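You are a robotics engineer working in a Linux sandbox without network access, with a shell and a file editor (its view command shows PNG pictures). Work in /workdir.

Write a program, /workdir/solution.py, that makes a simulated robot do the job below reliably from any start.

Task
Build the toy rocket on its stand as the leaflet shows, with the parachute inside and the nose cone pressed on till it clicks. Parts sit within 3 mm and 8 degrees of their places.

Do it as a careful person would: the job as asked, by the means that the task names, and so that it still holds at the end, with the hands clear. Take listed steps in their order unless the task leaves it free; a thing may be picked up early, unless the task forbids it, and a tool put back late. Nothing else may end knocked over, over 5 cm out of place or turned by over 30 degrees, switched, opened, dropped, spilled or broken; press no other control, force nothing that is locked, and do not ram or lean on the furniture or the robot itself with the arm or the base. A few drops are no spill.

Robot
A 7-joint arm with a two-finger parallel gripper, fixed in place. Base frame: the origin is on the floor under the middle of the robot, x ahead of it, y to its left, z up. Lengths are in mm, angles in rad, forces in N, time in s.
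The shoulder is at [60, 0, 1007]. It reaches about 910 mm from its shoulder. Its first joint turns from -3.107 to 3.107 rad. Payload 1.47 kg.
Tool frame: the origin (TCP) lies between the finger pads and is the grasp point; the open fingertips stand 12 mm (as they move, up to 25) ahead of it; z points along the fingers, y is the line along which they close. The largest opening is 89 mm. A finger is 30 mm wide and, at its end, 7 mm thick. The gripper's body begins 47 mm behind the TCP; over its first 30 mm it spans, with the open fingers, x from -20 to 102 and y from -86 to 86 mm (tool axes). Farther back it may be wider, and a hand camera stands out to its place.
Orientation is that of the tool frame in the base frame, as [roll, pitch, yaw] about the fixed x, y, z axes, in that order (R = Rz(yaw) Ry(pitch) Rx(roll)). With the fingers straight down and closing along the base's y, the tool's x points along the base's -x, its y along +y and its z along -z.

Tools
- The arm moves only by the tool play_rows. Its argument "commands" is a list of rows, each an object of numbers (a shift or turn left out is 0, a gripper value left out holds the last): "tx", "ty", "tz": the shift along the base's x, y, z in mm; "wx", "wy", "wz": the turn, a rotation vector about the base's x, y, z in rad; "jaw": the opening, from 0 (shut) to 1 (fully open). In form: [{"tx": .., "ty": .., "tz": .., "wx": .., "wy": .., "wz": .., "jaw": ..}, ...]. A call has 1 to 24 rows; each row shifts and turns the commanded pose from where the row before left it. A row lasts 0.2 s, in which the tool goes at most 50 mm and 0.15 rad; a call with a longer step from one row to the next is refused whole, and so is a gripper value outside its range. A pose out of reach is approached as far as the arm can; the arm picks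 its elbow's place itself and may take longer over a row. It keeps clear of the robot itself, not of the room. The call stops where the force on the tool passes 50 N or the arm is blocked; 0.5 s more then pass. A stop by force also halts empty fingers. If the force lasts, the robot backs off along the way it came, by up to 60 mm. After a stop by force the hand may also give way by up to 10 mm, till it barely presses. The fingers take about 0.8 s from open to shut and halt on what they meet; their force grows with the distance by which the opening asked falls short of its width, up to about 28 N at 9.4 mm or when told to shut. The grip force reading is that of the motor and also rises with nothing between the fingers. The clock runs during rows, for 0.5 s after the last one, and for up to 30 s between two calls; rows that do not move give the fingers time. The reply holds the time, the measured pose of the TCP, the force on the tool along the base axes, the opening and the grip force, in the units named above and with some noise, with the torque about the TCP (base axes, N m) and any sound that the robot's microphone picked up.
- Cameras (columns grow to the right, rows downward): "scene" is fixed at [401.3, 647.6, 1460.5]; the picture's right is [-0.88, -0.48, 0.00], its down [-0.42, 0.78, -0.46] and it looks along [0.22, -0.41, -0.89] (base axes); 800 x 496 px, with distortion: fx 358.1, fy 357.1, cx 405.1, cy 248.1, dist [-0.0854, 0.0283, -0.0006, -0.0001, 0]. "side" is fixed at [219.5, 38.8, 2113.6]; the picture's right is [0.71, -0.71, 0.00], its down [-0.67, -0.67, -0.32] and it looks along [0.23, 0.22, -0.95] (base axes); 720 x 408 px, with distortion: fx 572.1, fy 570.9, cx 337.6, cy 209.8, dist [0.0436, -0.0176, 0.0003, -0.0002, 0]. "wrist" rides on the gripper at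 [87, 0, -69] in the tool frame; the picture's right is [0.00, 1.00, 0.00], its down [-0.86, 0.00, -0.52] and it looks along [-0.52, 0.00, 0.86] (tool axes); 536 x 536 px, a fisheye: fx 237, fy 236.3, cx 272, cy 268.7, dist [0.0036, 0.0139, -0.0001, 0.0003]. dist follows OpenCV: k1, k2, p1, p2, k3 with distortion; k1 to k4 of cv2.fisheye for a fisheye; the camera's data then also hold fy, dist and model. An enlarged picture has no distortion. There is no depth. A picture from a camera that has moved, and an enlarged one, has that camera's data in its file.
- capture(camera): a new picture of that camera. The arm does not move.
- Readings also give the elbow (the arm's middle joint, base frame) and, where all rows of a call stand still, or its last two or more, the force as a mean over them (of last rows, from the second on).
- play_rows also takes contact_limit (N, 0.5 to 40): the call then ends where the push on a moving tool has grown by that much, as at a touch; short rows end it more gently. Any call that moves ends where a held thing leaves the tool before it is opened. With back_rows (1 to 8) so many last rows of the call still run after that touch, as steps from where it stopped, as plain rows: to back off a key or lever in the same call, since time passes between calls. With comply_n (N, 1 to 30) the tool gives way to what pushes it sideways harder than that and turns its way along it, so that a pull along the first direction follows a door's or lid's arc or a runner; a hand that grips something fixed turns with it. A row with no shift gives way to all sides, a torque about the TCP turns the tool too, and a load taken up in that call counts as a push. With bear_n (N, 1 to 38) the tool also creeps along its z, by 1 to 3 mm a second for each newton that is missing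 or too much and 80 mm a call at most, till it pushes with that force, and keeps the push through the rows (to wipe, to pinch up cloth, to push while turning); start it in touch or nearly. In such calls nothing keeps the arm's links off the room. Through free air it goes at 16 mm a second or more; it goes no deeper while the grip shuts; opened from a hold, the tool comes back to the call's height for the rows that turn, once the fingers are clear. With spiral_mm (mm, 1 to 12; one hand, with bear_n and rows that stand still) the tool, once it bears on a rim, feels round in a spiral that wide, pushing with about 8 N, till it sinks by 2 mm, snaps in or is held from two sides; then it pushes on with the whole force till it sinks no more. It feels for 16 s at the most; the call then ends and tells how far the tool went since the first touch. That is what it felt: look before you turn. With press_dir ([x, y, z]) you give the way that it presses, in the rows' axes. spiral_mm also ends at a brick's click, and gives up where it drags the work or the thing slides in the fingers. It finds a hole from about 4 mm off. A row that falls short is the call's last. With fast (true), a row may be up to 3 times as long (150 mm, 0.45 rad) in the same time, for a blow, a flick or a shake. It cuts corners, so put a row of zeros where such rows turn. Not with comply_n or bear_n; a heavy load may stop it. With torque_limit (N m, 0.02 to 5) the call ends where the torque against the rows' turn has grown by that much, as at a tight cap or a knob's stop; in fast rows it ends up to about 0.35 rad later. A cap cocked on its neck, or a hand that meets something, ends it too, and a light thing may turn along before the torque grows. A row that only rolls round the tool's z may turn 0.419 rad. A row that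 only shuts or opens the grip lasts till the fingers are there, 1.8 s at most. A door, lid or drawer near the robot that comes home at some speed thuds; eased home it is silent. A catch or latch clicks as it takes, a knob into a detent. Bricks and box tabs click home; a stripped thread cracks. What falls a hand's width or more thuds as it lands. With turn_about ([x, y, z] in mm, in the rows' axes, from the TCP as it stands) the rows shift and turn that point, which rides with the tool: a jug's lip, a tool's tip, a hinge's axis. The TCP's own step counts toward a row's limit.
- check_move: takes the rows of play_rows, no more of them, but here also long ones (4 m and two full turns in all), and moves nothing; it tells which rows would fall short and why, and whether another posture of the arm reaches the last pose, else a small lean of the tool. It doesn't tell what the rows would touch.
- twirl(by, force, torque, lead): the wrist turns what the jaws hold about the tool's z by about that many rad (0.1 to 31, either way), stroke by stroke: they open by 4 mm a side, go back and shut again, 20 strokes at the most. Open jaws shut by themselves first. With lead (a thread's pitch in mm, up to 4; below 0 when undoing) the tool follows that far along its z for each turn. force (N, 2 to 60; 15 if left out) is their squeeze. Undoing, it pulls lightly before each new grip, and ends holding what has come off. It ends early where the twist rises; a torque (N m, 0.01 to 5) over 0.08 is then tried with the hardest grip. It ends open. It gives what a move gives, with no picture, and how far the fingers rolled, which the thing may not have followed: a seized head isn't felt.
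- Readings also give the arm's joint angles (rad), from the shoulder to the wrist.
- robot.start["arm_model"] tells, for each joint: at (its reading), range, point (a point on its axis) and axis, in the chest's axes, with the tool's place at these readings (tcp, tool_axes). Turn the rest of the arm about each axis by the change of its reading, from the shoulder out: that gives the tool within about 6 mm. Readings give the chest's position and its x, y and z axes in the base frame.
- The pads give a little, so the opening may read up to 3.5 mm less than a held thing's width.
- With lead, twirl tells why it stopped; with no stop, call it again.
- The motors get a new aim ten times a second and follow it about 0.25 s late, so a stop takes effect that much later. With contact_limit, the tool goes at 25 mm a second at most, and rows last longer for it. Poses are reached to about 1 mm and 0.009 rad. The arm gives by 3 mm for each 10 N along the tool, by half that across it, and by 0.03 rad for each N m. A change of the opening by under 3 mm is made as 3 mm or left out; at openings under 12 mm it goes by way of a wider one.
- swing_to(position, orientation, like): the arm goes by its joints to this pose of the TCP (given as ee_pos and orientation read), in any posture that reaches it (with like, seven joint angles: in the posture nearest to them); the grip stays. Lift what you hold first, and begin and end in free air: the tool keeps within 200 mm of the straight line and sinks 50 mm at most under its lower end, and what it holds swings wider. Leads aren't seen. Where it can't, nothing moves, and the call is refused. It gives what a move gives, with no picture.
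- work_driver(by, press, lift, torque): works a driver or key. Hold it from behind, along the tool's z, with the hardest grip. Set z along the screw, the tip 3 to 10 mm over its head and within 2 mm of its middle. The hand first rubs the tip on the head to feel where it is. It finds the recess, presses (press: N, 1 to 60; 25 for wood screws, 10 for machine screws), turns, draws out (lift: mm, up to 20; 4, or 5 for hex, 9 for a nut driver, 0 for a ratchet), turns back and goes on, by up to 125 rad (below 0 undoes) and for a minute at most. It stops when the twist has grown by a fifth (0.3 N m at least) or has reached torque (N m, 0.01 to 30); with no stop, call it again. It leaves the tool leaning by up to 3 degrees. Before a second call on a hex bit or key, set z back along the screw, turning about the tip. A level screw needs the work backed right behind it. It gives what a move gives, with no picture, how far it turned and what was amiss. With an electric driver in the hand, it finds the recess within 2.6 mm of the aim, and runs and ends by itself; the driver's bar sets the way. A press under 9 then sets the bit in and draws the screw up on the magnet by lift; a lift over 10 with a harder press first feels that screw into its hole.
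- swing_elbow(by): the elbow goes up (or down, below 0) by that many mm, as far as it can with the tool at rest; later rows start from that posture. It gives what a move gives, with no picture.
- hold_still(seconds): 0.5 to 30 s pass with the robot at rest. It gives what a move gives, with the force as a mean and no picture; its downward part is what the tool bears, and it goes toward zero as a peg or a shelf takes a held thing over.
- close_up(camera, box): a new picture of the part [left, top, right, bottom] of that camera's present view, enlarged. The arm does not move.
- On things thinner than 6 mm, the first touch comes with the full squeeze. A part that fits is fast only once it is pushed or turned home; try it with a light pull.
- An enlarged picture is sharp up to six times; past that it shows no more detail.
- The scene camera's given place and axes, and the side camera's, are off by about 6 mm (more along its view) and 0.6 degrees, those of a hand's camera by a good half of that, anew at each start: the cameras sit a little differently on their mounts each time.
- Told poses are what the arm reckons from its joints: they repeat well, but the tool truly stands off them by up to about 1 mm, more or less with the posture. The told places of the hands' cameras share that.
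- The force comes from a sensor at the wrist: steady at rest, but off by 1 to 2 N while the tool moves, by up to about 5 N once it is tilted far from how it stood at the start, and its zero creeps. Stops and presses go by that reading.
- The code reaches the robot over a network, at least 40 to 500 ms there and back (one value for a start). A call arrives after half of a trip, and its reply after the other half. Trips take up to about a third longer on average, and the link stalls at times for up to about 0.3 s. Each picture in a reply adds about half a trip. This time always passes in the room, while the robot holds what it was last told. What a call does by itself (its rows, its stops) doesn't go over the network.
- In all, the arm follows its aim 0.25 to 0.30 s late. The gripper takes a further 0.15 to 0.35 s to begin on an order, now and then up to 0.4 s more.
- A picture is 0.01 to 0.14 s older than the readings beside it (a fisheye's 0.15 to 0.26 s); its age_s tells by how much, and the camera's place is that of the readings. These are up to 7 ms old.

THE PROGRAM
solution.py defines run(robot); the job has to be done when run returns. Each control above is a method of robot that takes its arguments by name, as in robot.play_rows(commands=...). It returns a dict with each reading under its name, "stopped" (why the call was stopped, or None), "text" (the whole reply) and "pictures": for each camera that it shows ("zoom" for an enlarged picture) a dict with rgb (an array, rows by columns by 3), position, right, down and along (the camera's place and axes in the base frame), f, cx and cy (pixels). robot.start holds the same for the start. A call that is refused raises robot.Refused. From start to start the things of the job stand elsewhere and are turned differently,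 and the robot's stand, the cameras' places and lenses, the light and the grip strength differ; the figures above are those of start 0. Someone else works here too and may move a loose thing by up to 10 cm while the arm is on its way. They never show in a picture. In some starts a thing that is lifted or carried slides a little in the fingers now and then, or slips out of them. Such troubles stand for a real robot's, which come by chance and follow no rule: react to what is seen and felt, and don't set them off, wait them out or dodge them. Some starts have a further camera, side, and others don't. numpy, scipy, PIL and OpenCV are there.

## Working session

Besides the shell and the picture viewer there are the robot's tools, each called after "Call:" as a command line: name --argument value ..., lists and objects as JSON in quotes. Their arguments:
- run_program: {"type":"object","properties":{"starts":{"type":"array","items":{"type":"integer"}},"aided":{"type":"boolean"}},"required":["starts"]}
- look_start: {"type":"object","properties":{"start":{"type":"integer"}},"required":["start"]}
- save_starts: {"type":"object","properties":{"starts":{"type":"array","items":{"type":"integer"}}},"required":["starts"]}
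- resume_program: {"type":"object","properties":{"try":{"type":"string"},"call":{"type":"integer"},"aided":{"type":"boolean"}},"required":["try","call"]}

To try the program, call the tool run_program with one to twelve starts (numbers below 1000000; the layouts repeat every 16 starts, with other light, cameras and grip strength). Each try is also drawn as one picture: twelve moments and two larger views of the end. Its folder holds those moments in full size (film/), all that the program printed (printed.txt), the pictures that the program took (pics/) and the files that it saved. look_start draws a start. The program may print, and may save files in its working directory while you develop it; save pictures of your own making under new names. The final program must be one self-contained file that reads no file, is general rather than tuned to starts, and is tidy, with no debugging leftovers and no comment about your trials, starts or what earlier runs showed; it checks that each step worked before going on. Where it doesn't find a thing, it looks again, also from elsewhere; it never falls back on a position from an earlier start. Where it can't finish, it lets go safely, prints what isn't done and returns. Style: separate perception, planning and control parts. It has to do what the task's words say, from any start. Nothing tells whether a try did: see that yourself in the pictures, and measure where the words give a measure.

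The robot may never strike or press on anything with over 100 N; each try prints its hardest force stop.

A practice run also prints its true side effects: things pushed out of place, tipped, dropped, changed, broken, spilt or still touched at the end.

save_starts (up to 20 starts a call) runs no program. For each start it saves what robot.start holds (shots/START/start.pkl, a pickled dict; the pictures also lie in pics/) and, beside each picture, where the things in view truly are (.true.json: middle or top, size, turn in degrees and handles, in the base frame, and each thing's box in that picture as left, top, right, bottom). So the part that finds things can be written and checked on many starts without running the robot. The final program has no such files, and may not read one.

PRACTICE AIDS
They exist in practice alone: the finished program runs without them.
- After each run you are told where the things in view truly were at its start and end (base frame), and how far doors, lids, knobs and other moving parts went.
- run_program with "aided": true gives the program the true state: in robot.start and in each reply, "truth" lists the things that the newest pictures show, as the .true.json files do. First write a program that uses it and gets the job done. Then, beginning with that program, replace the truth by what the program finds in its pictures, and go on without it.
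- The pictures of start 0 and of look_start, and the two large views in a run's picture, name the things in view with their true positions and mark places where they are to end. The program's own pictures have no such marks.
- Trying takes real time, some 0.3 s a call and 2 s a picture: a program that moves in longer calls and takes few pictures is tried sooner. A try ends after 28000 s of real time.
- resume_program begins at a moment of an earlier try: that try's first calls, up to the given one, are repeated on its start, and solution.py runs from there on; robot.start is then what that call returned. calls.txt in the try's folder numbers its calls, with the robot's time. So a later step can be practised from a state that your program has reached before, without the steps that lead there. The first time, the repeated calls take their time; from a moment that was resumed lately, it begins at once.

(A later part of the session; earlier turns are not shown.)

```bash
cd /workdir/dev; cat src/80_job.py
```

```text
# ======================================================================================
# The job: what is known, and how the hand gets about
# ======================================================================================

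class Bench:
    """What is known about the table and the things on it."""

    def __init__(self):
        self.table = None
        self.leaflet, self.holder, self.stand, self.tail, self.tube, self.parachute, self.nose = (
            Thing(part) for part in (LEAFLET, HOLDER, STAND, TAIL, TUBE, PARACHUTE, NOSE))
        self.fins = [Thing(FIN) for _ in FIN_PLACES]
        self.held = self.offset = None      # the thing in the fingers, and its pose in the tool frame

    def things(self, *left_out):
        """All things whose place is known, but for the one in the fingers and those named."""
        everything = [self.leaflet, self.holder, *self.fins, self.stand, self.nose, self.parachute, self.tail, self.tube]
        return [t for t in everything if t.pose is not None and t is not self.held and t not in left_out]

    def family(self, thing):
        """A thing with all that it sits on and carries."""
        return [other for other in self.things() if other.root is thing.root]

    def waiting_fins(self):
        return [fin for fin in self.fins if fin.base is not self.tail and fin is not self.held]

    def note(self, thing, pose, slack=1.0):
        """Takes down a thing's pose. Its family goes along with it, unless it is a mere fin."""
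        if thing.pose is not None and thing.part is not FIN:
            move = pose @ thing.pose.inv()
            for other in self.family(thing):
                other.pose, other.slack = move @ other.pose, slack
        thing.pose, thing.slack = pose, slack


class Mover:
    """Takes the hand through free air."""

    def __init__(self, arm, planner, bench):
        self.arm, self.planner, self.bench = arm, planner, bench

    def hand(self):
        held = self.bench.held
        return Hand(self.arm.width, self.bench.offset(held.part.skin) if held else None)

    def check(self, stopped=None):
        """Raises Trouble if the held thing is gone or a move was cut short."""
        bench, thing = self.bench, self.bench.held
        if thing and self.arm.width < 0.5 * FITTINGS[thing.part].thickness:
            centre = (self.arm.pose @ bench.offset)(thing.part.centre)
            bench.held = None
            bench.note(thing, Pose.upright(*centre[:2], TABLE) @ thing.part.rests[0], 15)
            raise Trouble(f'the {thing.part.name} slipped out of the fingers')
        if stopped:
            raise Trouble(f'a move was stopped: {stopped}')

    def slide(self, goal, speed, **options):
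        self.check(self.arm.slide(goal, speed, **options))

    def travel(self, goal, opening=None, headroom=HEADROOM):
        arm, obstacles = self.arm, Obstacles(self.bench.things())
        if opening is not None and not self.bench.held and abs(opening - arm.width) > 3:
            arm.set_jaws(opening)
        for by_joints, height in ((headroom > 0, headroom), (False, headroom), (False, 0)):
            legs = self.planner.route(arm.joints, arm.stance, goal, self.hand(), obstacles, height, by_joints)
            if legs is not None and self.follow(legs):
                return
        raise Trouble('there is no free way')

    def follow(self, legs):
        """Goes along a route. Returns False if the robot refuses its swing."""
        for stance, posture in legs:
            if posture is None:
                self.check(self.arm.play(blend(self.arm.stance, stance, 40), rest=1 + (stance is legs[-1][0])))
            else:
                try:
                    stopped = self.arm.swing(pose_of(stance), posture)
                except Trouble:
                    return False
                self.check(stopped)
        return True


# ======================================================================================
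# The job: looking
# ======================================================================================

class Scout:
    """Moves the hand camera about to find and measure things."""

    def __init__(self, mover, eyes):
        self.mover, self.eyes = mover, eyes
        self.arm, self.planner, self.bench = mover.arm, mover.planner, mover.bench
        self.stations = []

    @staticmethod
    def station(angle):
        """A pose high over the table, looking outward and down."""
        return pose_of([*(SHOULDER + 430 * heading(angle))[:2], TABLE + 310, 0, -0.6, 0])

    def overview(self):
        picture, bench = self.eyes.whole(), self.bench
        fingers, rest = hand_solids(self.arm.width)
        solids = fingers + rest[:5] + (Thing(bench.held.part, bench.offset).solids if bench.held else [])
        return Overview(picture, [solid.at(self.arm.pose) for solid in solids])

    def screens(self, tool, *left_out):
        """The faces that may hide a thing from the camera."""
        bench = self.bench
        faces = [tool(hand_shape(self.arm.width).faces)] + [thing.faces for thing in bench.things(*left_out)]
        return faces + ([(tool @ bench.offset)(bench.held.part.shape.faces)] if bench.held else [])

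    def survey(self):
        """Looks over the table from above and finds what is on it."""
        arm, bench = self.arm, self.bench
        arm.slide(raised(arm.aim, max(0, TABLE + 320 - arm.aim.p[2])), 30, opening=FULL_OPENING)
        first = float(np.clip(azimuth(arm.pose.p), -1.6, 1.6))
        for angle in (first, first / 2, 0, 1, -1):
            arm.swing(self.station(angle), self.planner.kinematics.posture(self.station(angle)))
            self.eyes.calibrate()
            views = [self.overview()]
            corners = TableTop(views).corners
            if corners is not None:
                break
        else:
            raise Trouble('the table was not found')
        middle = azimuth(np.r_[corners.mean(0), 0])
        self.stations = [self.station(middle + math.copysign(1, angle - middle) * k) for k in (0.45, 0, -0.45)]
        for station in self.stations:
            self.mover.travel(station)
            self.eyes.calibrate()
            views.append(self.overview())
        bench.table = TableTop(views)
        bench.note(bench.leaflet, find_leaflet(views, bench.table)[0], 10)
        for thing in (bench.holder, bench.stand, bench.nose, bench.parachute, bench.tail, bench.tube):
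            score, pose = Evidence(thing.part, views, bench.things()).search(bench.table)[0]
            if score > 0.2:
                bench.note(thing, pose, 8)
            if thing is bench.holder and thing.pose is not None:
                self.stock([thing.pose @ place for place in FIN_PLACES], 8)

    def stock(self, poses, slack):
        """Takes down that the holder has fins at these poses."""
        bench = self.bench
        fins = [fin for fin in bench.waiting_fins() if fin.base] + [fin for fin in bench.waiting_fins() if not fin.base]
        for fin, pose in itertools.zip_longest(fins, poses):
            if pose is not None or fin.base:
                fin.base, fin.pose, fin.slack = pose and bench.holder, pose, slack

    def look_at(self, point):
        self.mover.travel(self.planner.lookout(point, self.mover.hand(), Obstacles(self.bench.things())), FULL_OPENING)

    def measure(self, thing, reach, rough=False):
        """Fits a thing in an enlarged picture. Tells whether it is there."""
        bench = self.bench
        picture, tool = self.eyes.close(thing.pose(thing.part.skin), reach + 4)
        pose, share = fit_resting(thing.part, thing.pose, picture, self.screens(tool, thing), reach, rough)
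        if share < 0.5:
            return False
        if thing is bench.holder:
            ways = [pose, spun(pose, math.pi)] if thing.slack > 2 else [pose]
            screens = self.screens(tool, *bench.family(thing))
            pose, fins = fit_fins(ways, picture, screens, len(bench.waiting_fins()))
        bench.note(thing, pose)
        if thing is bench.holder:
            self.stock(fins, 1.0)
        return True

    def review(self):
        """Checks in a whole picture that the loose things nearby are where they were. Returns those that aren't."""
        bench, view, gone = self.bench, self.overview(), []
        for thing in bench.things(bench.leaflet):
            if thing.base is None and math.hypot(*(thing.centre - view.picture.pose.p)[:2]) < 330:
                score, seen = Evidence(thing.part, [view], bench.things(thing)).score(thing.pose)
                if seen > 0.5 and score < 0.15:
                    gone.append(thing)
        return gone

    def inspect(self, thing):
        """Goes over a loose thing and measures it, and looks for whatever has moved around there."""
        if thing.pose is not None:
            self.look_at(thing.centre)
            gone = [other for other in self.review() if other is not thing]
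            there = self.measure(thing, 14, True)
            for other in gone:
                self.locate(other)
            if there:
                return
        if not self.locate(thing):
            raise Trouble(f'the {thing.part.name} was not found')

    def locate(self, thing):
        """Looks for a thing that is not where it was: from here, then from all over. Tells if it was found."""
        bench, views, tried = self.bench, [], []
        others = bench.things(*bench.family(thing))
        for station in [None] + sorted(self.stations, key=lambda pose: np.linalg.norm(pose.p - self.arm.pose.p)):
            if station:
                self.mover.travel(station, FULL_OPENING)
            views.append(self.overview())
            for score, pose in Evidence(thing.part, views, others).search(bench.table)[:2]:
                if score > 0.3 and all(np.linalg.norm(pose.p - point) > 10 for point in tried):
                    tried.append(pose.p)
                    bench.note(thing, pose, 8)
                    self.look_at(thing.centre)
                    if self.measure(thing, 14, True):
                        return True
        return False

    def sight(self, base, place):
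        """Measures the held part and its base in one picture. Returns the tool's pose that seats the part."""
        bench, part = self.bench, self.bench.held.part
        low = part.skin[part.skin[:, 2] < 60]
        high = base.part.skin[base.part.skin[:, 2] > base.part.height - 45]
        picture, tool = self.eyes.close(np.vstack([(self.arm.pose @ bench.offset)(low), base.pose(high)]), 6)
        offset, share = fit_held(part, bench.offset, picture.seen_in(tool), self.arm.width)
        if share > 0.4:
            bench.offset = offset
        pose, share = fit_resting(base.part, base.pose, picture, self.screens(tool, base), 5, False)
        if share < 0.5:
            base.root.slack = 8
            raise Trouble(f'the {base.part.name} is not where it was')
        bench.note(base, pose)
        seat = base.pose @ place
        if not part.period:
            seat = spun(seat, (seat.inv() @ tool @ bench.offset).yaw)
        return seat @ bench.offset.inv()

    def height_over_seat(self, thing):
        """How far above its seat a fitted part stands, or None if it is not seen there."""
        seat, depth = thing.base.pose @ thing.place, FITTINGS[thing.part].depth
        skin = seat(thing.part.skin)
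        picture, tool = self.eyes.close(np.vstack([skin, skin + UP * (thing.pose.p[2] - seat.p[2])]), 8)
        height, share = fit_height(thing.part, seat, depth, picture, self.screens(tool, thing))
        if share < 0.45:
            return None
        thing.pose = raised(seat, height if height > 4 else 0)
        return height


# ======================================================================================
# The job: handling
# ======================================================================================

GIVE = 0.15         # mm by which the arm yields to a newton across the tool


class Fitter:
    """Picks parts up, and fits them by feel."""

    def __init__(self, scout):
        self.scout, self.mover = scout, scout.mover
        self.arm, self.planner, self.bench = scout.arm, scout.planner, scout.bench
        self.free = np.zeros(3)     # the force that is read while nothing is touched
        self.origin = None          # the pose that the held thing was taken from

    @property
    def load(self):
        return self.arm.force - self.free

    def pick(self, thing, grip):
        arm, planner, fitting = self.arm, self.planner, FITTINGS[thing.part]
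        self.mover.travel(planner.approach(thing, thing.pose @ grip.open), fitting.thickness + APPROACH_SPARE)
        if not self.scout.measure(thing, 5):
            raise Trouble(f'the {thing.part.name} is not where it was')
        tool = thing.pose @ grip.open
        self.mover.slide(planner.approach(thing, tool), 10, rest=0)
        self.mover.slide(tool, 5, contact_limit=6)
        arm.settle(tool, np.zeros(3), 0.5)
        tool = arm.pose
        arm.set_jaws(0)
        if not fitting.thickness - 4 < arm.width < fitting.thickness + 2.5 or arm.width < 1.4:
            arm.set_jaws(fitting.thickness + APPROACH_SPARE)
            raise Trouble(f'the fingers did not close on the {thing.part.name}')
        offset = grip.shut.inv().shifted((grip.open.p - thing.pose.inv()(tool.p)) @ grip.open.R * [1, 0, 1])
        self.bench.held, self.bench.offset, self.origin, thing.base = thing, offset, thing.pose, None
        self.mover.slide(planner.lifted(thing, arm.aim), 6)

    def thread_fin(self, seated, foot):
        """Feels the held fin into its slot. The slot's neck has no lead-in, so the fin is drawn across it."""
        axes, way = (seated @ self.bench.offset).R, 0
        for _ in range(30):
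            error, force = (self.arm.pose(foot) - seated(foot)) @ axes, self.load @ axes
            inside = FITTINGS[FIN].depth - error[2]
            print('  inside', round(inside, 1), error.round(2)[:2], force.round(1))
            if inside > 4.5:
                return
            if force[2] < 1.8:
                step = [GIVE * force[0], GIVE * force[1] * (inside > 1.5), min(-1.3, inside)]
            elif abs(force[0]) > 0.45 * force[2]:
                step = [1.5 * GIVE * force[0], 0, 0]
            else:
                if way * error[1] > 1.8 or way * force[1] < -3.5:
                    way = -way
                way = way or -math.copysign(1, error[1])
                step = [GIVE * force[0], 0.55 * way, 0.7 * (force[2] > 4.5)]
            self.mover.slide(self.arm.aim.shifted(axes @ step), 1.5, rest=2)
        raise Trouble('the fin did not go into its slot')

    def lower(self, point, floor, most, seat=True, click=False):
        """Takes a point of the tool frame down to the height `floor`, giving way sideways where it is guided.

        With `seat`, it goes on till it bears firmly there; with `click`, till it has clicked too. It never
        pushes much harder than `most`. Returns how far above the floor it has ended.
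        """
        arm, last = self.arm, math.inf
        if arm.pose(point)[2] - floor > 3 and self.load[2] < 2:
            arm.slide(raised(arm.aim, floor + 0.5 - arm.pose(point)[2]), 3, contact_limit=6, rest=2)
            self.mover.check()
        for _ in range(45):
            left, force = arm.pose(point)[2] - floor, self.load
            print('  press', round(left, 2), force.round(1))
            firm = arm.clicked if click else left < 2.5 and force[2] > 5 and last - left < 0.4
            if firm or force[2] > most or left < (-4 if seat else 1.5):
                break
            last = left
            self.mover.slide(arm.aim.shifted(GIVE * force * [1, 1, 0] - UP * (2 + click)), 1.5, rest=2)
        if force[2] > 2:
            self.mover.slide(raised(arm.aim, 0.45 * (force[2] - 1)), 2, rest=0)
        return left

    def let_go(self, pose):
        """Opens the fingers and draws them back; the thing stays at `pose`."""
        thing = self.bench.held
        self.arm.set_jaws(FITTINGS[thing.part].thickness + RELEASE_SPARE)
        self.bench.held, thing.pose = None, pose
        self.mover.slide(backed(self.arm.aim, 45), 12)

    def insert(self, base, places):
        """Fits the held part on its base and lets go. Tells whether it was felt to reach its seat."""
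        arm, bench, thing = self.arm, self.bench, self.bench.held
        fitting = FITTINGS[thing.part]
        plan = self.planner.placing(thing.part, bench.offset.inv(), base, places, bench.things())
        if plan is None:
            raise Trouble(f'there is no way to fit the {thing.part.name}')
        _, place, short = plan
        self.mover.travel(self.planner.hover(base.pose @ place @ bench.offset.inv(), place, base))
        seated, foot = self.scout.sight(base, place), bench.offset.p
        short = self.planner.shortfall(thing.part, bench.offset.inv(), base) or short
        over = raised(seated, fitting.depth + 3)
        self.mover.slide(raised(seated, max(arm.aim.p[2] - seated.p[2], base.part.height - place.p[2] + 6)), 8, rest=0)
        try:
            self.mover.slide(over, 6, rest=2)
            arm.settle(over, foot, 0.35)
            self.free = arm.force
            if thing.part is FIN:
                self.thread_fin(seated, foot)
            left = self.lower(foot, seated(foot)[2] + short, 14, seat=not short) + short
            print(thing.part.name, 'left', round(left, 2), 'planned', short)
            if left > fitting.depth - fitting.least + 2:
                raise Trouble(f'the {thing.part.name} did not go in')
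        except Trouble:
            if bench.held:
                arm.slide(raised(arm.aim, seated.p[2] + base.part.height - place.p[2] + 16 - arm.aim.p[2]), 4)
            raise
        thing.base, thing.place, thing.slack = base, base.pose.inv() @ seated @ bench.offset, base.slack
        self.let_go(raised(base.pose @ thing.place, max(left, 0)))
        return abs(left) < 2 and not short

    def push_home(self, thing, most):
        """Pushes a fitted part down with the fingertips. Tells whether it has reached its seat."""
        arm, fitting = self.arm, FITTINGS[thing.part]
        tool = self.planner.pushing(thing, self.bench.things())
        if tool is None:
            raise Trouble(f'there is no way to push on the {thing.part.name}')
        height = (thing.base.pose @ thing.place).inv()(thing.pose.p)[2]
        self.mover.travel(raised(thing.base.pose @ thing.place @ tool, height + 25), fitting.span)
        if not self.scout.measure(thing.base if thing.part is FIN else thing, 5):
            thing.root.slack = 8
            raise Trouble(f'the {thing.part.name} is not where it was')
        tool, tip = thing.base.pose @ thing.place @ tool, UP * fingertip(fitting.span)
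        self.mover.slide(raised(tool, height + 8), 6, rest=2)
        arm.settle(raised(tool, height + 8), tip, 0.6)
        self.free = arm.force
        left = self.lower(tip, tool(tip)[2], most, seat=thing.part is not PARACHUTE, click=thing.part is NOSE)
        print(thing.part.name, 'pushed, left', round(left, 2), arm.clicked)
        thing.pose = raised(thing.base.pose @ thing.place, left if left > 3 else 0)
        self.mover.slide(raised(arm.aim, 30), 10)
        return left < 3

    def put_down(self, pose):
        """Sets the held thing down at a pose on the table or in the holder."""
        bench = self.bench
        tool = pose @ bench.offset.inv()
        self.mover.travel(self.planner.lifted(bench.held, tool), headroom=HEADROOM * (bench.held.part is not STAND))
        self.arm.wait()
        self.free = self.arm.force
        left = self.lower(bench.offset.p, pose.p[2], 20 if bench.held.part is STAND else 6)
        self.let_go(raised(pose, max(left - 2, 0)))


# ======================================================================================
# The job: its steps
# ======================================================================================

class Builder:
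    """Builds the rocket in the leaflet's order, and tries each step again when it goes wrong."""

    def __init__(self, robot):
        self.arm, self.bench, self.planner = Arm(robot), Bench(), Planner(Kinematics(robot.start))
        self.mover = Mover(self.arm, self.planner, self.bench)
        self.scout = Scout(self.mover, Eyes(robot, self.arm))
        self.fitter = Fitter(self.scout)

    def free_places(self, part):
        taken = [fin.place.p for fin in self.bench.fins if part is FIN and fin.base is self.bench.tail]
        return [place for place in FITTINGS[part].places if all(np.linalg.norm(place.p - p) > 5 for p in taken)]

    def fetch(self, things, base):
        """Picks up one of some like things, with a grip that also suits its place on the base."""
        bench, part = self.bench, things[0].part
        if part is FIN:
            self.scout.inspect(bench.holder)
            things = sorted([fin for fin in things if fin.base], key=lambda fin: -radius(fin.centre)) or things[:1]
        if not things[0].base:
            self.scout.inspect(things[0])
        for thing in things:
            def rate_placing(grip):
                plan = self.planner.placing(part, grip, base, self.free_places(part), bench.things(thing))
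                return plan[0] if plan else math.inf
            grip = self.planner.picking(thing, bench.things(), rate_placing)
            if grip:
                return self.fitter.pick(thing, grip)
        raise Trouble(f'there is no way to grip the {part.name}')

    def place_stand(self):
        """Measures the stand and, while it is bare, brings it within easy reach if it is not."""
        bench, stand = self.bench, self.bench.stand
        if bench.held is not stand:
            self.scout.inspect(stand)
            if 330 < radius(stand.centre) < 670 or bench.tail.base:
                return
            if bench.held:
                self.fitter.put_down(self.fitter.origin)
                self.scout.inspect(stand)
        stand.slack = 8
        site = self.planner.site(stand, bench.things(stand), bench.table)
        if site is None:
            raise Trouble('there is no room for the stand within reach')
        if not bench.held:
            hand, obstacles = Hand(30), Obstacles(bench.things(stand))
            grip = self.planner.picking(Thing(STAND, stand.pose), bench.things(stand),
                                        lambda tool: self.planner.strain([site @ tool], hand, obstacles))
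            if grip is None:
                raise Trouble('the stand is out of reach')
            self.fitter.pick(stand, grip)
        self.fitter.put_down(site)
        stand.slack = 8
        self.scout.inspect(stand)

    def secure(self, thing, felt_home):
        """Looks at a part that has been fitted, and pushes it home if need be."""
        height = self.scout.height_over_seat(thing)
        if height is None:
            self.scout.look_at(thing.centre)
            height = self.scout.height_over_seat(thing)
        if height is None:
            thing.root.slack = 8
            if self.scout.measure(thing.base, 5):
                thing.base = thing.pose = None
            raise Trouble(f'the {thing.part.name} is not in its place')
        if thing.part is PARACHUTE:
            thing.home = height < 14
        else:
            thing.home = height < 5 and (self.arm.clicked if thing.part is NOSE else felt_home)
        if not thing.home:
            if not self.fitter.push_home(thing, 42 if thing.part in (NOSE, TUBE) else 25):
                raise Trouble(f'the {thing.part.name} does not go home')
            if thing.part is NOSE and not self.arm.clicked:
                raise Trouble('the nose cone has not clicked')
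            self.secure(thing, True)

    def advance(self, things, base):
        """Gets one more of the things home on the base."""
        bench = self.bench
        if bench.stand.slack > 2 or bench.held is bench.stand:
            self.place_stand()
        for thing in things:
            if thing.base is base and not thing.home:
                self.scout.look_at(thing.centre)
                return self.secure(thing, False)
        if not bench.held:
            self.fetch([thing for thing in things if not thing.home], base)
        thing, self.arm.heard = bench.held, ''
        self.secure(thing, self.fitter.insert(base, self.free_places(thing.part)))

    def persist(self, step, *arguments):
        for attempts_left in range(7, -1, -1):
            try:
                return step(*arguments)
            except Trouble as trouble:
                print('Trying again:', trouble)
                if not attempts_left:
                    raise
                if not self.bench.held:
                    self.arm.slide(backed(self.arm.aim, 30), 10)

    def build(self):
        bench = self.bench
        self.persist(self.scout.survey)
        for things, base in (([bench.tail], bench.stand), (bench.fins, bench.tail), ([bench.tube], bench.tail),
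                             ([bench.parachute], bench.tube), ([bench.nose], bench.tube)):
            for _ in things:
                self.persist(self.advance, things, base)

    def withdraw(self):
        """Puts back what the fingers still hold, and takes the hand clear."""
        if self.bench.held:
            self.fitter.put_down(self.fitter.origin)
        self.mover.travel(self.scout.station(azimuth(self.arm.pose.p)), FULL_OPENING)


def run(robot):
    builder = Builder(robot)
    try:
        builder.build()
    except Trouble as trouble:
        print('Not done:', trouble)
    try:
        builder.withdraw()
    except Trouble as trouble:
        print('Not done:', trouble)
```

```bash
cd /workdir/dev; cat src/30_camera.py src/40_survey.py
```

```text
# ======================================================================================
# Perception: pictures and edge fitting
# ======================================================================================

class Picture:
    """A picture with its lens and its pose (columns: right, down, along) in some frame."""

    def __init__(self, data, pose=None):
        self.data = data
        self.rgb = np.asarray(data['rgb'])
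        if pose is None:
            axes = np.array([data['right'], data['down'], data['along']], float).T
            pose = Pose(Rotation.from_matrix(axes).as_matrix(), data['position'])
        self.pose = pose
        self.focal = np.array([data['f'], data.get('fy', data['f'])], float)
        self.centre = np.array([data['cx'], data['cy']], float)
        self.model = data.get('model')
        self.dist = np.asarray(data.get('dist', np.zeros(5)), float)
        self.cache = {}

    def seen_in(self, frame):
        """The same picture, with its pose given in another frame."""
        other = Picture(self.data, frame.inv() @ self.pose)
        other.cache = self.cache
        return other

    def project(self, points):
        q = (np.asarray(points, float) - self.pose.p) @ self.pose.R
        xy, depth = q[..., :2], q[..., 2:]
        if self.model == 'fisheye':
            r = np.maximum(np.linalg.norm(xy, axis=-1, keepdims=True), 1e-9)
            t = np.arctan2(r, depth)
            flat = xy / r * t * (1 + sum(k * t ** (2 * i + 2) for i, k in enumerate(self.dist[:4])))
            valid = t < 1.1
        else:
            flat = xy / np.maximum(depth, 1e-3)
            valid = depth > 1.0
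            if self.model is not None:
                k1, k2, p1, p2, k3 = self.dist
                x, y = flat[..., :1], flat[..., 1:]
                valid &= x * x + y * y < 4.0
                r2 = np.minimum(x * x + y * y, 4.0)
                flat = flat * (1 + r2 * (k1 + r2 * (k2 + r2 * k3))) + np.concatenate(
                    [2 * p1 * x * y + p2 * (r2 + 2 * x * x), p1 * (r2 + 2 * y * y) + 2 * p2 * x * y], -1)
        return np.where(valid, flat * self.focal + self.centre, -1e4)

    def scale(self, point):
        """Pixels to the millimetre at a point."""
        return self.focal[0] / np.linalg.norm(point - self.pose.p)

    def shows(self, pixels, margin=2):
        size = np.array(self.rgb.shape[1::-1])
        return ((pixels >= margin) & (pixels <= size - 1 - margin)).all(-1)

    def tones(self):
        """The picture with its dark tones stretched, so that edges in shadow count too."""
        if 'tones' not in self.cache:
            smooth = cv2.GaussianBlur(self.rgb.astype(np.float32), (0, 0), 0.9)
            self.cache['tones'] = 8 * (smooth + 8) ** 0.62
        return self.cache['tones']

    def edge_maps(self, blur):
        """Edge strength (0 to 1) for eight directions of the normal, spread by `blur` pixels."""
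        if blur not in self.cache:
            gx, gy = (cv2.Sobel(self.tones(), cv2.CV_32F, *d, scale=1 / 8) for d in ((1, 0), (0, 1)))
            xx, xy, yy = (gx * gx).sum(2), (gx * gy).sum(2), (gy * gy).sum(2)
            disc = cv2.getStructuringElement(cv2.MORPH_ELLIPSE, (2 * blur + 1,) * 2)
            maps = []
            for a in np.arange(8) * math.pi / 8:
                c, s = math.cos(a), math.sin(a)
                across = np.sqrt(np.maximum(c * c * xx + 2 * c * s * xy + s * s * yy, 0))
                along = np.sqrt(np.maximum(s * s * xx - 2 * c * s * xy + c * c * yy, 0))
                strength = np.maximum(across - 1.3 * along - 0.8, 0)
                strength = cv2.dilate(strength / (strength + 3.0), disc)
                maps.append(cv2.GaussianBlur(strength, (0, 0), 0.6 * blur + 0.3))
            self.cache[blur] = np.array(maps, np.float32)
        return self.cache[blur]


class Sighting:
    """A shape to be found in a picture, with the faces of other things that may hide it."""

    def __init__(self, shape, picture, screens=()):
        self.shape, self.picture = shape, picture
        self.screens = np.concatenate([np.zeros((0, 3, 3)), *screens])

    def edges(self, pose):
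        """The edge points in view (part's frame), their pixels and their normals in the picture."""
        eye = pose.inv()(self.picture.pose.p)
        points, tangents = self.shape.outline(eye)
        pixels = self.picture.project(pose(points))
        keep = self.picture.shows(pixels, 5) & (np.abs((unit(points - eye) * tangents).sum(1)) < 0.985)
        keep[keep] = ~hidden(eye, points[keep], self.shape.faces)
        keep[keep] = ~hidden(self.picture.pose.p, pose(points[keep]), self.screens)
        along = unit(self.picture.project(pose(points[keep] + 0.1 * tangents[keep])) - pixels[keep])
        return points[keep], pixels[keep], np.c_[-along[:, 1], along[:, 0]]

    def measure(self, pixels, normals, reach):
        """For each edge point: the offset (pixels) to the likeliest edge nearby, and its weight."""
        steps = np.arange(-math.ceil(reach) - 1, math.ceil(reach) + 1.01, 0.5)
        along = np.c_[normals[:, 1], -normals[:, 0]]
        profile = 0
        for side in (-2, 0, 2):
            grid = (pixels + side * along)[:, None] + steps[None, :, None] * normals[:, None]
            profile = profile + cv2.remap(self.picture.tones(), grid.astype(np.float32), None,
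                                          cv2.INTER_LINEAR, borderMode=cv2.BORDER_REPLICATE) / 3
        slope = np.linalg.norm(profile[:, 2:] - profile[:, :-2], axis=2)
        before, here, after, steps = slope[:, :-2], slope[:, 1:-1], slope[:, 2:], steps[2:-2]
        worth = np.maximum(here - 1.2, 0)
        worth = worth / (worth + 4.0) * ((here >= before) & (here > after))
        best = np.argmax(worth * np.exp(-(steps / reach) ** 2), axis=1)
        rows = np.arange(len(best))
        b, h, a = before[rows, best], here[rows, best], after[rows, best]
        fine = np.clip(0.25 * (b - a) / np.minimum(b - 2 * h + a, -1e-6), -0.25, 0.25)
        return steps[best] + fine, worth[rows, best]


def edge_scores(sightings, pose, shifts, blur):
    """How well the shape's edges lie on the pictures' edges, for each of many shifts of its pose."""
    total, count = np.zeros(len(shifts)), 0
    for sighting in sightings:
        points, _, normals = sighting.edges(pose)
        thin = slice(None, None, max(1, len(points) // 160))
        points, normals = points[thin], normals[thin]
        pixels = sighting.picture.project(pose(points) + shifts[:, None])
        maps = sighting.picture.edge_maps(blur)
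        direction = np.round(np.arctan2(normals[:, 1], normals[:, 0]) / (math.pi / 8)).astype(int) % 8
        u, v = np.clip(np.round(pixels), 0, [maps.shape[2] - 1, maps.shape[1] - 1]).astype(int).transpose(2, 0, 1)
        total += (maps[direction, v, u] * sighting.picture.shows(pixels)).sum(1)
        count += len(points)
    return total / max(count, 20)


def best_matches(sightings, poses, reach, directions):
    """The poses, each shifted by up to `reach` mm along the directions to fit best; the best first."""
    step = max(6 / sightings[0].picture.scale(poses[0].p), reach / 14)
    ticks = np.arange(-round(reach / step), round(reach / step) + 1) * step
    shifts = np.stack(np.meshgrid(*[ticks] * len(directions)), -1).reshape(-1, len(directions)) @ np.array(directions)
    scores = np.array([edge_scores(sightings, pose, shifts, 3) for pose in poses])
    return [poses[k].shifted(shifts[np.argmax(scores[k])]) for k in np.argsort(-scores.max(1))]


def fit_pose(sightings, likely, pivot, spread, reaches=(9, 6, 4, 3, 2.5, 2, 2), start=None):
    """Moves a pose, from `start` or else from `likely`, till the shape's edges lie on the pictures' edges.

    `spread` says how far it is apt to be from `likely`: along the axes of the frame `pivot` (mm), and
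    about them (rad). Returns the pose and the share of the edge points that lie on an edge.
    """
    stiffness = np.diag(1 / np.asarray(spread, float) ** 2)
    pose, local, share = start or likely, pivot.inv() @ likely, 0.0
    shift = pivot.inv() @ pose @ local.inv()
    moved = np.r_[shift.p, turn_vector(shift.R)]
    blur = sightings[0].shape.roughness * sightings[0].picture.scale(likely.p)
    for reach in np.add(reaches, blur):
        rows, offsets, weights = [], [], []
        for sighting in sightings:
            points, pixels, normals = sighting.edges(pose)
            if len(points) < 3:
                continue
            offset, weight = sighting.measure(pixels, normals, reach)
            placed = pose(points)
            slope = np.stack([((sighting.picture.project(placed + 0.05 * e) - pixels) * normals).sum(1) / 0.05
                              for e in np.eye(3)], 1)
            rows.append(np.c_[slope @ pivot.R, np.cross(placed - pivot(moved[:3]), slope) @ pivot.R])
            offsets.append(offset)
            weights.append(weight)
        if sum(map(len, rows)) < 15:
            return pose, 0.0
        rows, offsets, weights = np.vstack(rows), np.concatenate(offsets), np.concatenate(weights)
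        step = np.zeros(6)
        for scale in (reach, reach / 2, reach / 3, reach / 3):
            w = 0.2 / (1 + blur ** 2 / 4) * weights / (1 + ((offsets - rows @ step) / scale) ** 2) ** 2
            step = np.linalg.solve(rows.T @ (rows * w[:, None]) + stiffness,
                                   rows.T @ (w * offsets) - stiffness @ moved)
        moved = np.r_[moved[:3] + step[:3], turn_vector(turn(step[3:]) @ turn(moved[3:]))]
        pose = pivot @ Pose(turn(moved[3:]), moved[:3]) @ local
        share = float(np.mean((np.abs(offsets - rows @ step) < 1.3 + blur) & (weights > 0.1)))
    return pose, share


def fit_mount(pictures, width):
    """The hand camera's true pose in the tool frame, from enlarged pictures of the two fingers."""
    sightings = [Sighting(hand_shape(width), Picture(picture.data, CAMERA_MOUNT)) for picture in pictures]
    guesses = [Pose(None, CAMERA_MOUNT.axis * depth) for depth in range(-9, 10, 3)]
    guesses = best_matches(sightings, guesses, 11, CAMERA_MOUNT.R.T[:2])[:3]
    fits = [fit_pose(sightings, guess, CAMERA_MOUNT, [4, 4, 4, 0.007, 0.007, 0.007], (16, 12, 9, 6, 4, 3, 2.5, 2, 2))
            for guess in guesses]
    hand, share = max(fits, key=lambda fit: fit[1])
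    return hand.inv() @ CAMERA_MOUNT, share


# ======================================================================================
# Perception: finding things on the table
# ======================================================================================

def ramp(values, zero, one):
    return np.clip((values - zero) / (one - zero), 0, 1)


def colour_maps(rgb):
    """How much each pixel looks like each of the kit's colours, with the blue table as the yardstick."""
    smooth = cv2.GaussianBlur(rgb.astype(np.float32), (0, 0), 0.8) + 4
    red, green, blue = np.log(smooth).transpose(2, 0, 1)
    warm, yellow, light = red - green, green - blue, smooth.max(2)
    table = (warm + yellow < -0.27) & (light > 60)
    if table.mean() > 0.03:
        warm, yellow = warm - np.median(warm[table]) - 0.26, yellow - np.median(yellow[table]) - 0.19
        light = light / np.median(light[table])
    else:
        light = light / 160
    tint = warm + yellow
    grey = ramp(np.abs(warm) + np.abs(yellow), 0.32, 0.2)
    return {'table': ramp(tint, -0.22, -0.34) * ramp(tint, -1.0, -0.8) * ramp(light, 0.5, 0.68),
            'dark': np.maximum(ramp(light, 0.68, 0.5) * ramp(tint, 0.3, 0.15), grey * ramp(light, 1.0, 0.8)),
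            'white': grey * ramp(light, 0.8, 1.0),
            'red': ramp(warm - 0.6 * np.maximum(yellow, 0), 0.3, 0.6),
            'orange': ramp(tint, 0.5, 1.1) * ramp(yellow - 0.4 * warm, -0.05, 0.15),
            'wood': ramp(yellow, 0.12, 0.25) * ramp(tint, 1.4, 1.0)}


def silhouette(picture, solids, grow=0):
    mask = np.zeros(picture.rgb.shape[:2], np.uint8)
    for solid in solids:
        pixels = picture.project(solid.skin(20))
        pixels = pixels[pixels[:, 0] > -1e3].round().astype(np.int32)
        if len(pixels) > 2:
            hull = cv2.convexHull(pixels)
            cv2.fillConvexPoly(mask, hull, 1)
            cv2.polylines(mask, [hull], True, 1, 1 + 2 * grow)
    return mask > 0


class Overview:
    """A whole picture of the hand camera, sorted by colour."""

    def __init__(self, picture, hand):
        self.picture = picture
        self.colours = colour_maps(picture.rgb)
        rows, columns = np.indices(picture.rgb.shape[:2])
        x, y = (columns - picture.centre[0]) / picture.focal[0], (rows - picture.centre[1]) / picture.focal[1]
        self.open = (np.hypot(x, y) < 1.08) & (y < 0.58) & ~silhouette(picture, hand, 3)


class Evidence:
    """What some overviews tell about one kind of part, leaving out what the other things cover."""

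    def __init__(self, part, views, others):
        solids = [solid for other in others for solid in other.solids]
        self.part, self.pictures = part, [view.picture for view in views]
        share = 0.45 if part is TUBE else 0.65
        self.images = [share * view.colours[part.colour] + (1 - share) * (1 - view.colours['table']) for view in views]
        self.masks = [view.open & ~silhouette(view.picture, solids, 1) for view in views]

    def score(self, pose):
        """By how much the part's outline holds more of its colour than the surroundings do (up to 1),
        and how many whole outlines' worth of it are in view."""
        solids = Thing(self.part, pose).solids
        inside, around, seen = [], [], 0.0
        for picture, image, mask in zip(self.pictures, self.images, self.masks):
            outline = silhouette(picture, solids)
            inside.append(image[outline & mask])
            around.append(image[silhouette(picture, solids, 6) & ~silhouette(picture, solids, 2) & mask])
            seen += len(inside[-1]) / max(outline.sum(), 1)
        inside, around = np.concatenate(inside), np.concatenate(around)
        return float(inside.sum() / (len(inside) + 40) - (around.sum() + 10) / (len(around) + 20)), seen

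    def climb(self, pose):
        """The best score and pose near the given one."""
        best = self.score(pose)[0], pose
        for step in (8, 4):
            trials = [best[1].shifted(step * heading(k * QUARTER)) for k in range(4)]
            best = max([best] + [(self.score(trial)[0], trial) for trial in trials], key=lambda entry: entry[0])
        return best

    def candidates(self, table, step=5.0):
        """Poses on the table where level cuts through the part hold its colour, and the rims around don't."""
        part = self.part
        grid = plane_grid(np.maximum(table.corners.min(0), -950), np.minimum(table.corners.max(0), 1050), step)
        allowed = table.depth(grid) > max(8, 0.5 * np.ptp(part.skin[:, :2], axis=0).min() - 10)
        half = step * math.ceil((np.linalg.norm((part.skin - part.centre), axis=1).max() + 20) / step)
        patch = plane_grid((-half, -half), (half, half), step)
        for rest in part.rests:
            if rest.axis[2] < 0.9:
                levels, span = [rest(part.centre)[2]], 2 * math.pi
            else:
                levels = [6] if part in (STAND, HOLDER, LEAFLET) else part.height * np.array([0.1, 0.4, 0.7])
                span = part.period if part.period > QUARTER else 0.1
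            poses = [Pose.upright(0, 0, TABLE, yaw) @ rest for yaw in np.arange(0, span, 0.13 if half > 100 else 0.26)]
            scores = np.zeros((len(poses), *allowed.shape), np.float32)
            for level in levels:
                cut = blend_views(self.pictures, self.images, self.masks, grid + UP * level)
                for score, pose in zip(scores, poses):
                    distance = part.distance(pose.inv()(patch + UP * level))
                    inside, around = distance < 0, (distance > 3) & (distance < 17)
                    score += cv2.filter2D(cut, -1, inside / inside.sum() - around / around.sum()) * allowed
            for _ in range(3):
                k, row, column = np.unravel_index(np.argmax(scores), scores.shape)
                yield poses[k].shifted(grid[row, column] * [1, 1, 0])
                scores[:, np.linalg.norm(grid - grid[row, column], axis=-1) < 45] = 0

    def search(self, table):
        """Likely poses of the part with their scores, the best first."""
        rough = sorted(self.candidates(table), key=lambda pose: -self.score(pose)[0])
        return sorted(map(self.climb, rough[:4]), key=lambda entry: -entry[0])


def find_leaflet(views, table):
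    """The leaflet's pose, and the share of its outline that lies on edges."""
    sightings = [Sighting(LEAFLET.shape, view.picture) for view in views]
    guesses = []
    for pose in Evidence(LEAFLET, views, []).candidates(table, 10.0):
        centre = pose(LEAFLET.centre)
        facing = 0 if pose.R[:, 0] @ (centre - SHOULDER) > 0 else math.pi
        guesses += [pose.turned(turn(UP * (facing + angle)), centre) for angle in np.arange(-4, 5) * 0.035]
    guesses = best_matches(sightings, guesses, 60, np.eye(3)[:2])[:3]
    return max((fit_pose(sightings, guess, guess, [10, 10, 0.5, 0.001, 0.001, 0.03], (5, 4, 3, 2)) for guess in guesses),
               key=lambda fit: fit[1])


def blend_views(pictures, images, masks, points):
    """The mean of the images at a grid of points, over the pictures that show them."""
    total, count = 0.03, 0.1
    for picture, image, mask in zip(pictures, images, masks):
        pixels = picture.project(points).astype(np.float32)
        total = total + cv2.remap((image * mask).astype(np.float32), pixels, None, cv2.INTER_LINEAR)
        count = count + cv2.remap(mask.astype(np.float32), pixels, None, cv2.INTER_LINEAR)
    return total / count


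def plane_grid(low, high, step):
    x, y = np.meshgrid(np.arange(low[0], high[0] + 1, step), np.arange(low[1], high[1] + 1, step))
    return np.stack([x, y, np.full(x.shape, TABLE)], -1)


class TableTop:
    """The outline of the blue table."""

    def __init__(self, views):
        grid = plane_grid((-700, -1300), (1400, 1300), 10)
        blue = blend_views(*zip(*[(view.picture, view.colours['table'], view.open) for view in views]), grid)
        blue = cv2.morphologyEx((blue > 0.6).astype(np.uint8), cv2.MORPH_OPEN, np.ones((3, 3)))
        count, labels, stats, _ = cv2.connectedComponentsWithStats(blue)
        self.corners = None
        if count > 1 and stats[1:, cv2.CC_STAT_AREA].max() > 300:
            points = grid[labels == 1 + np.argmax(stats[1:, cv2.CC_STAT_AREA])]
            self.corners = cv2.convexHull(points[:, :2].astype(np.float32))[:, 0].astype(float)

    def depth(self, points):
        """How far inside the outline the points are."""
        sides = unit(np.roll(self.corners, -1, 0) - self.corners)
        inward = np.c_[-sides[:, 1], sides[:, 0]]
        return (np.asarray(points)[..., :2] @ inward.T - (self.corners * inward).sum(1)).min(-1)
```

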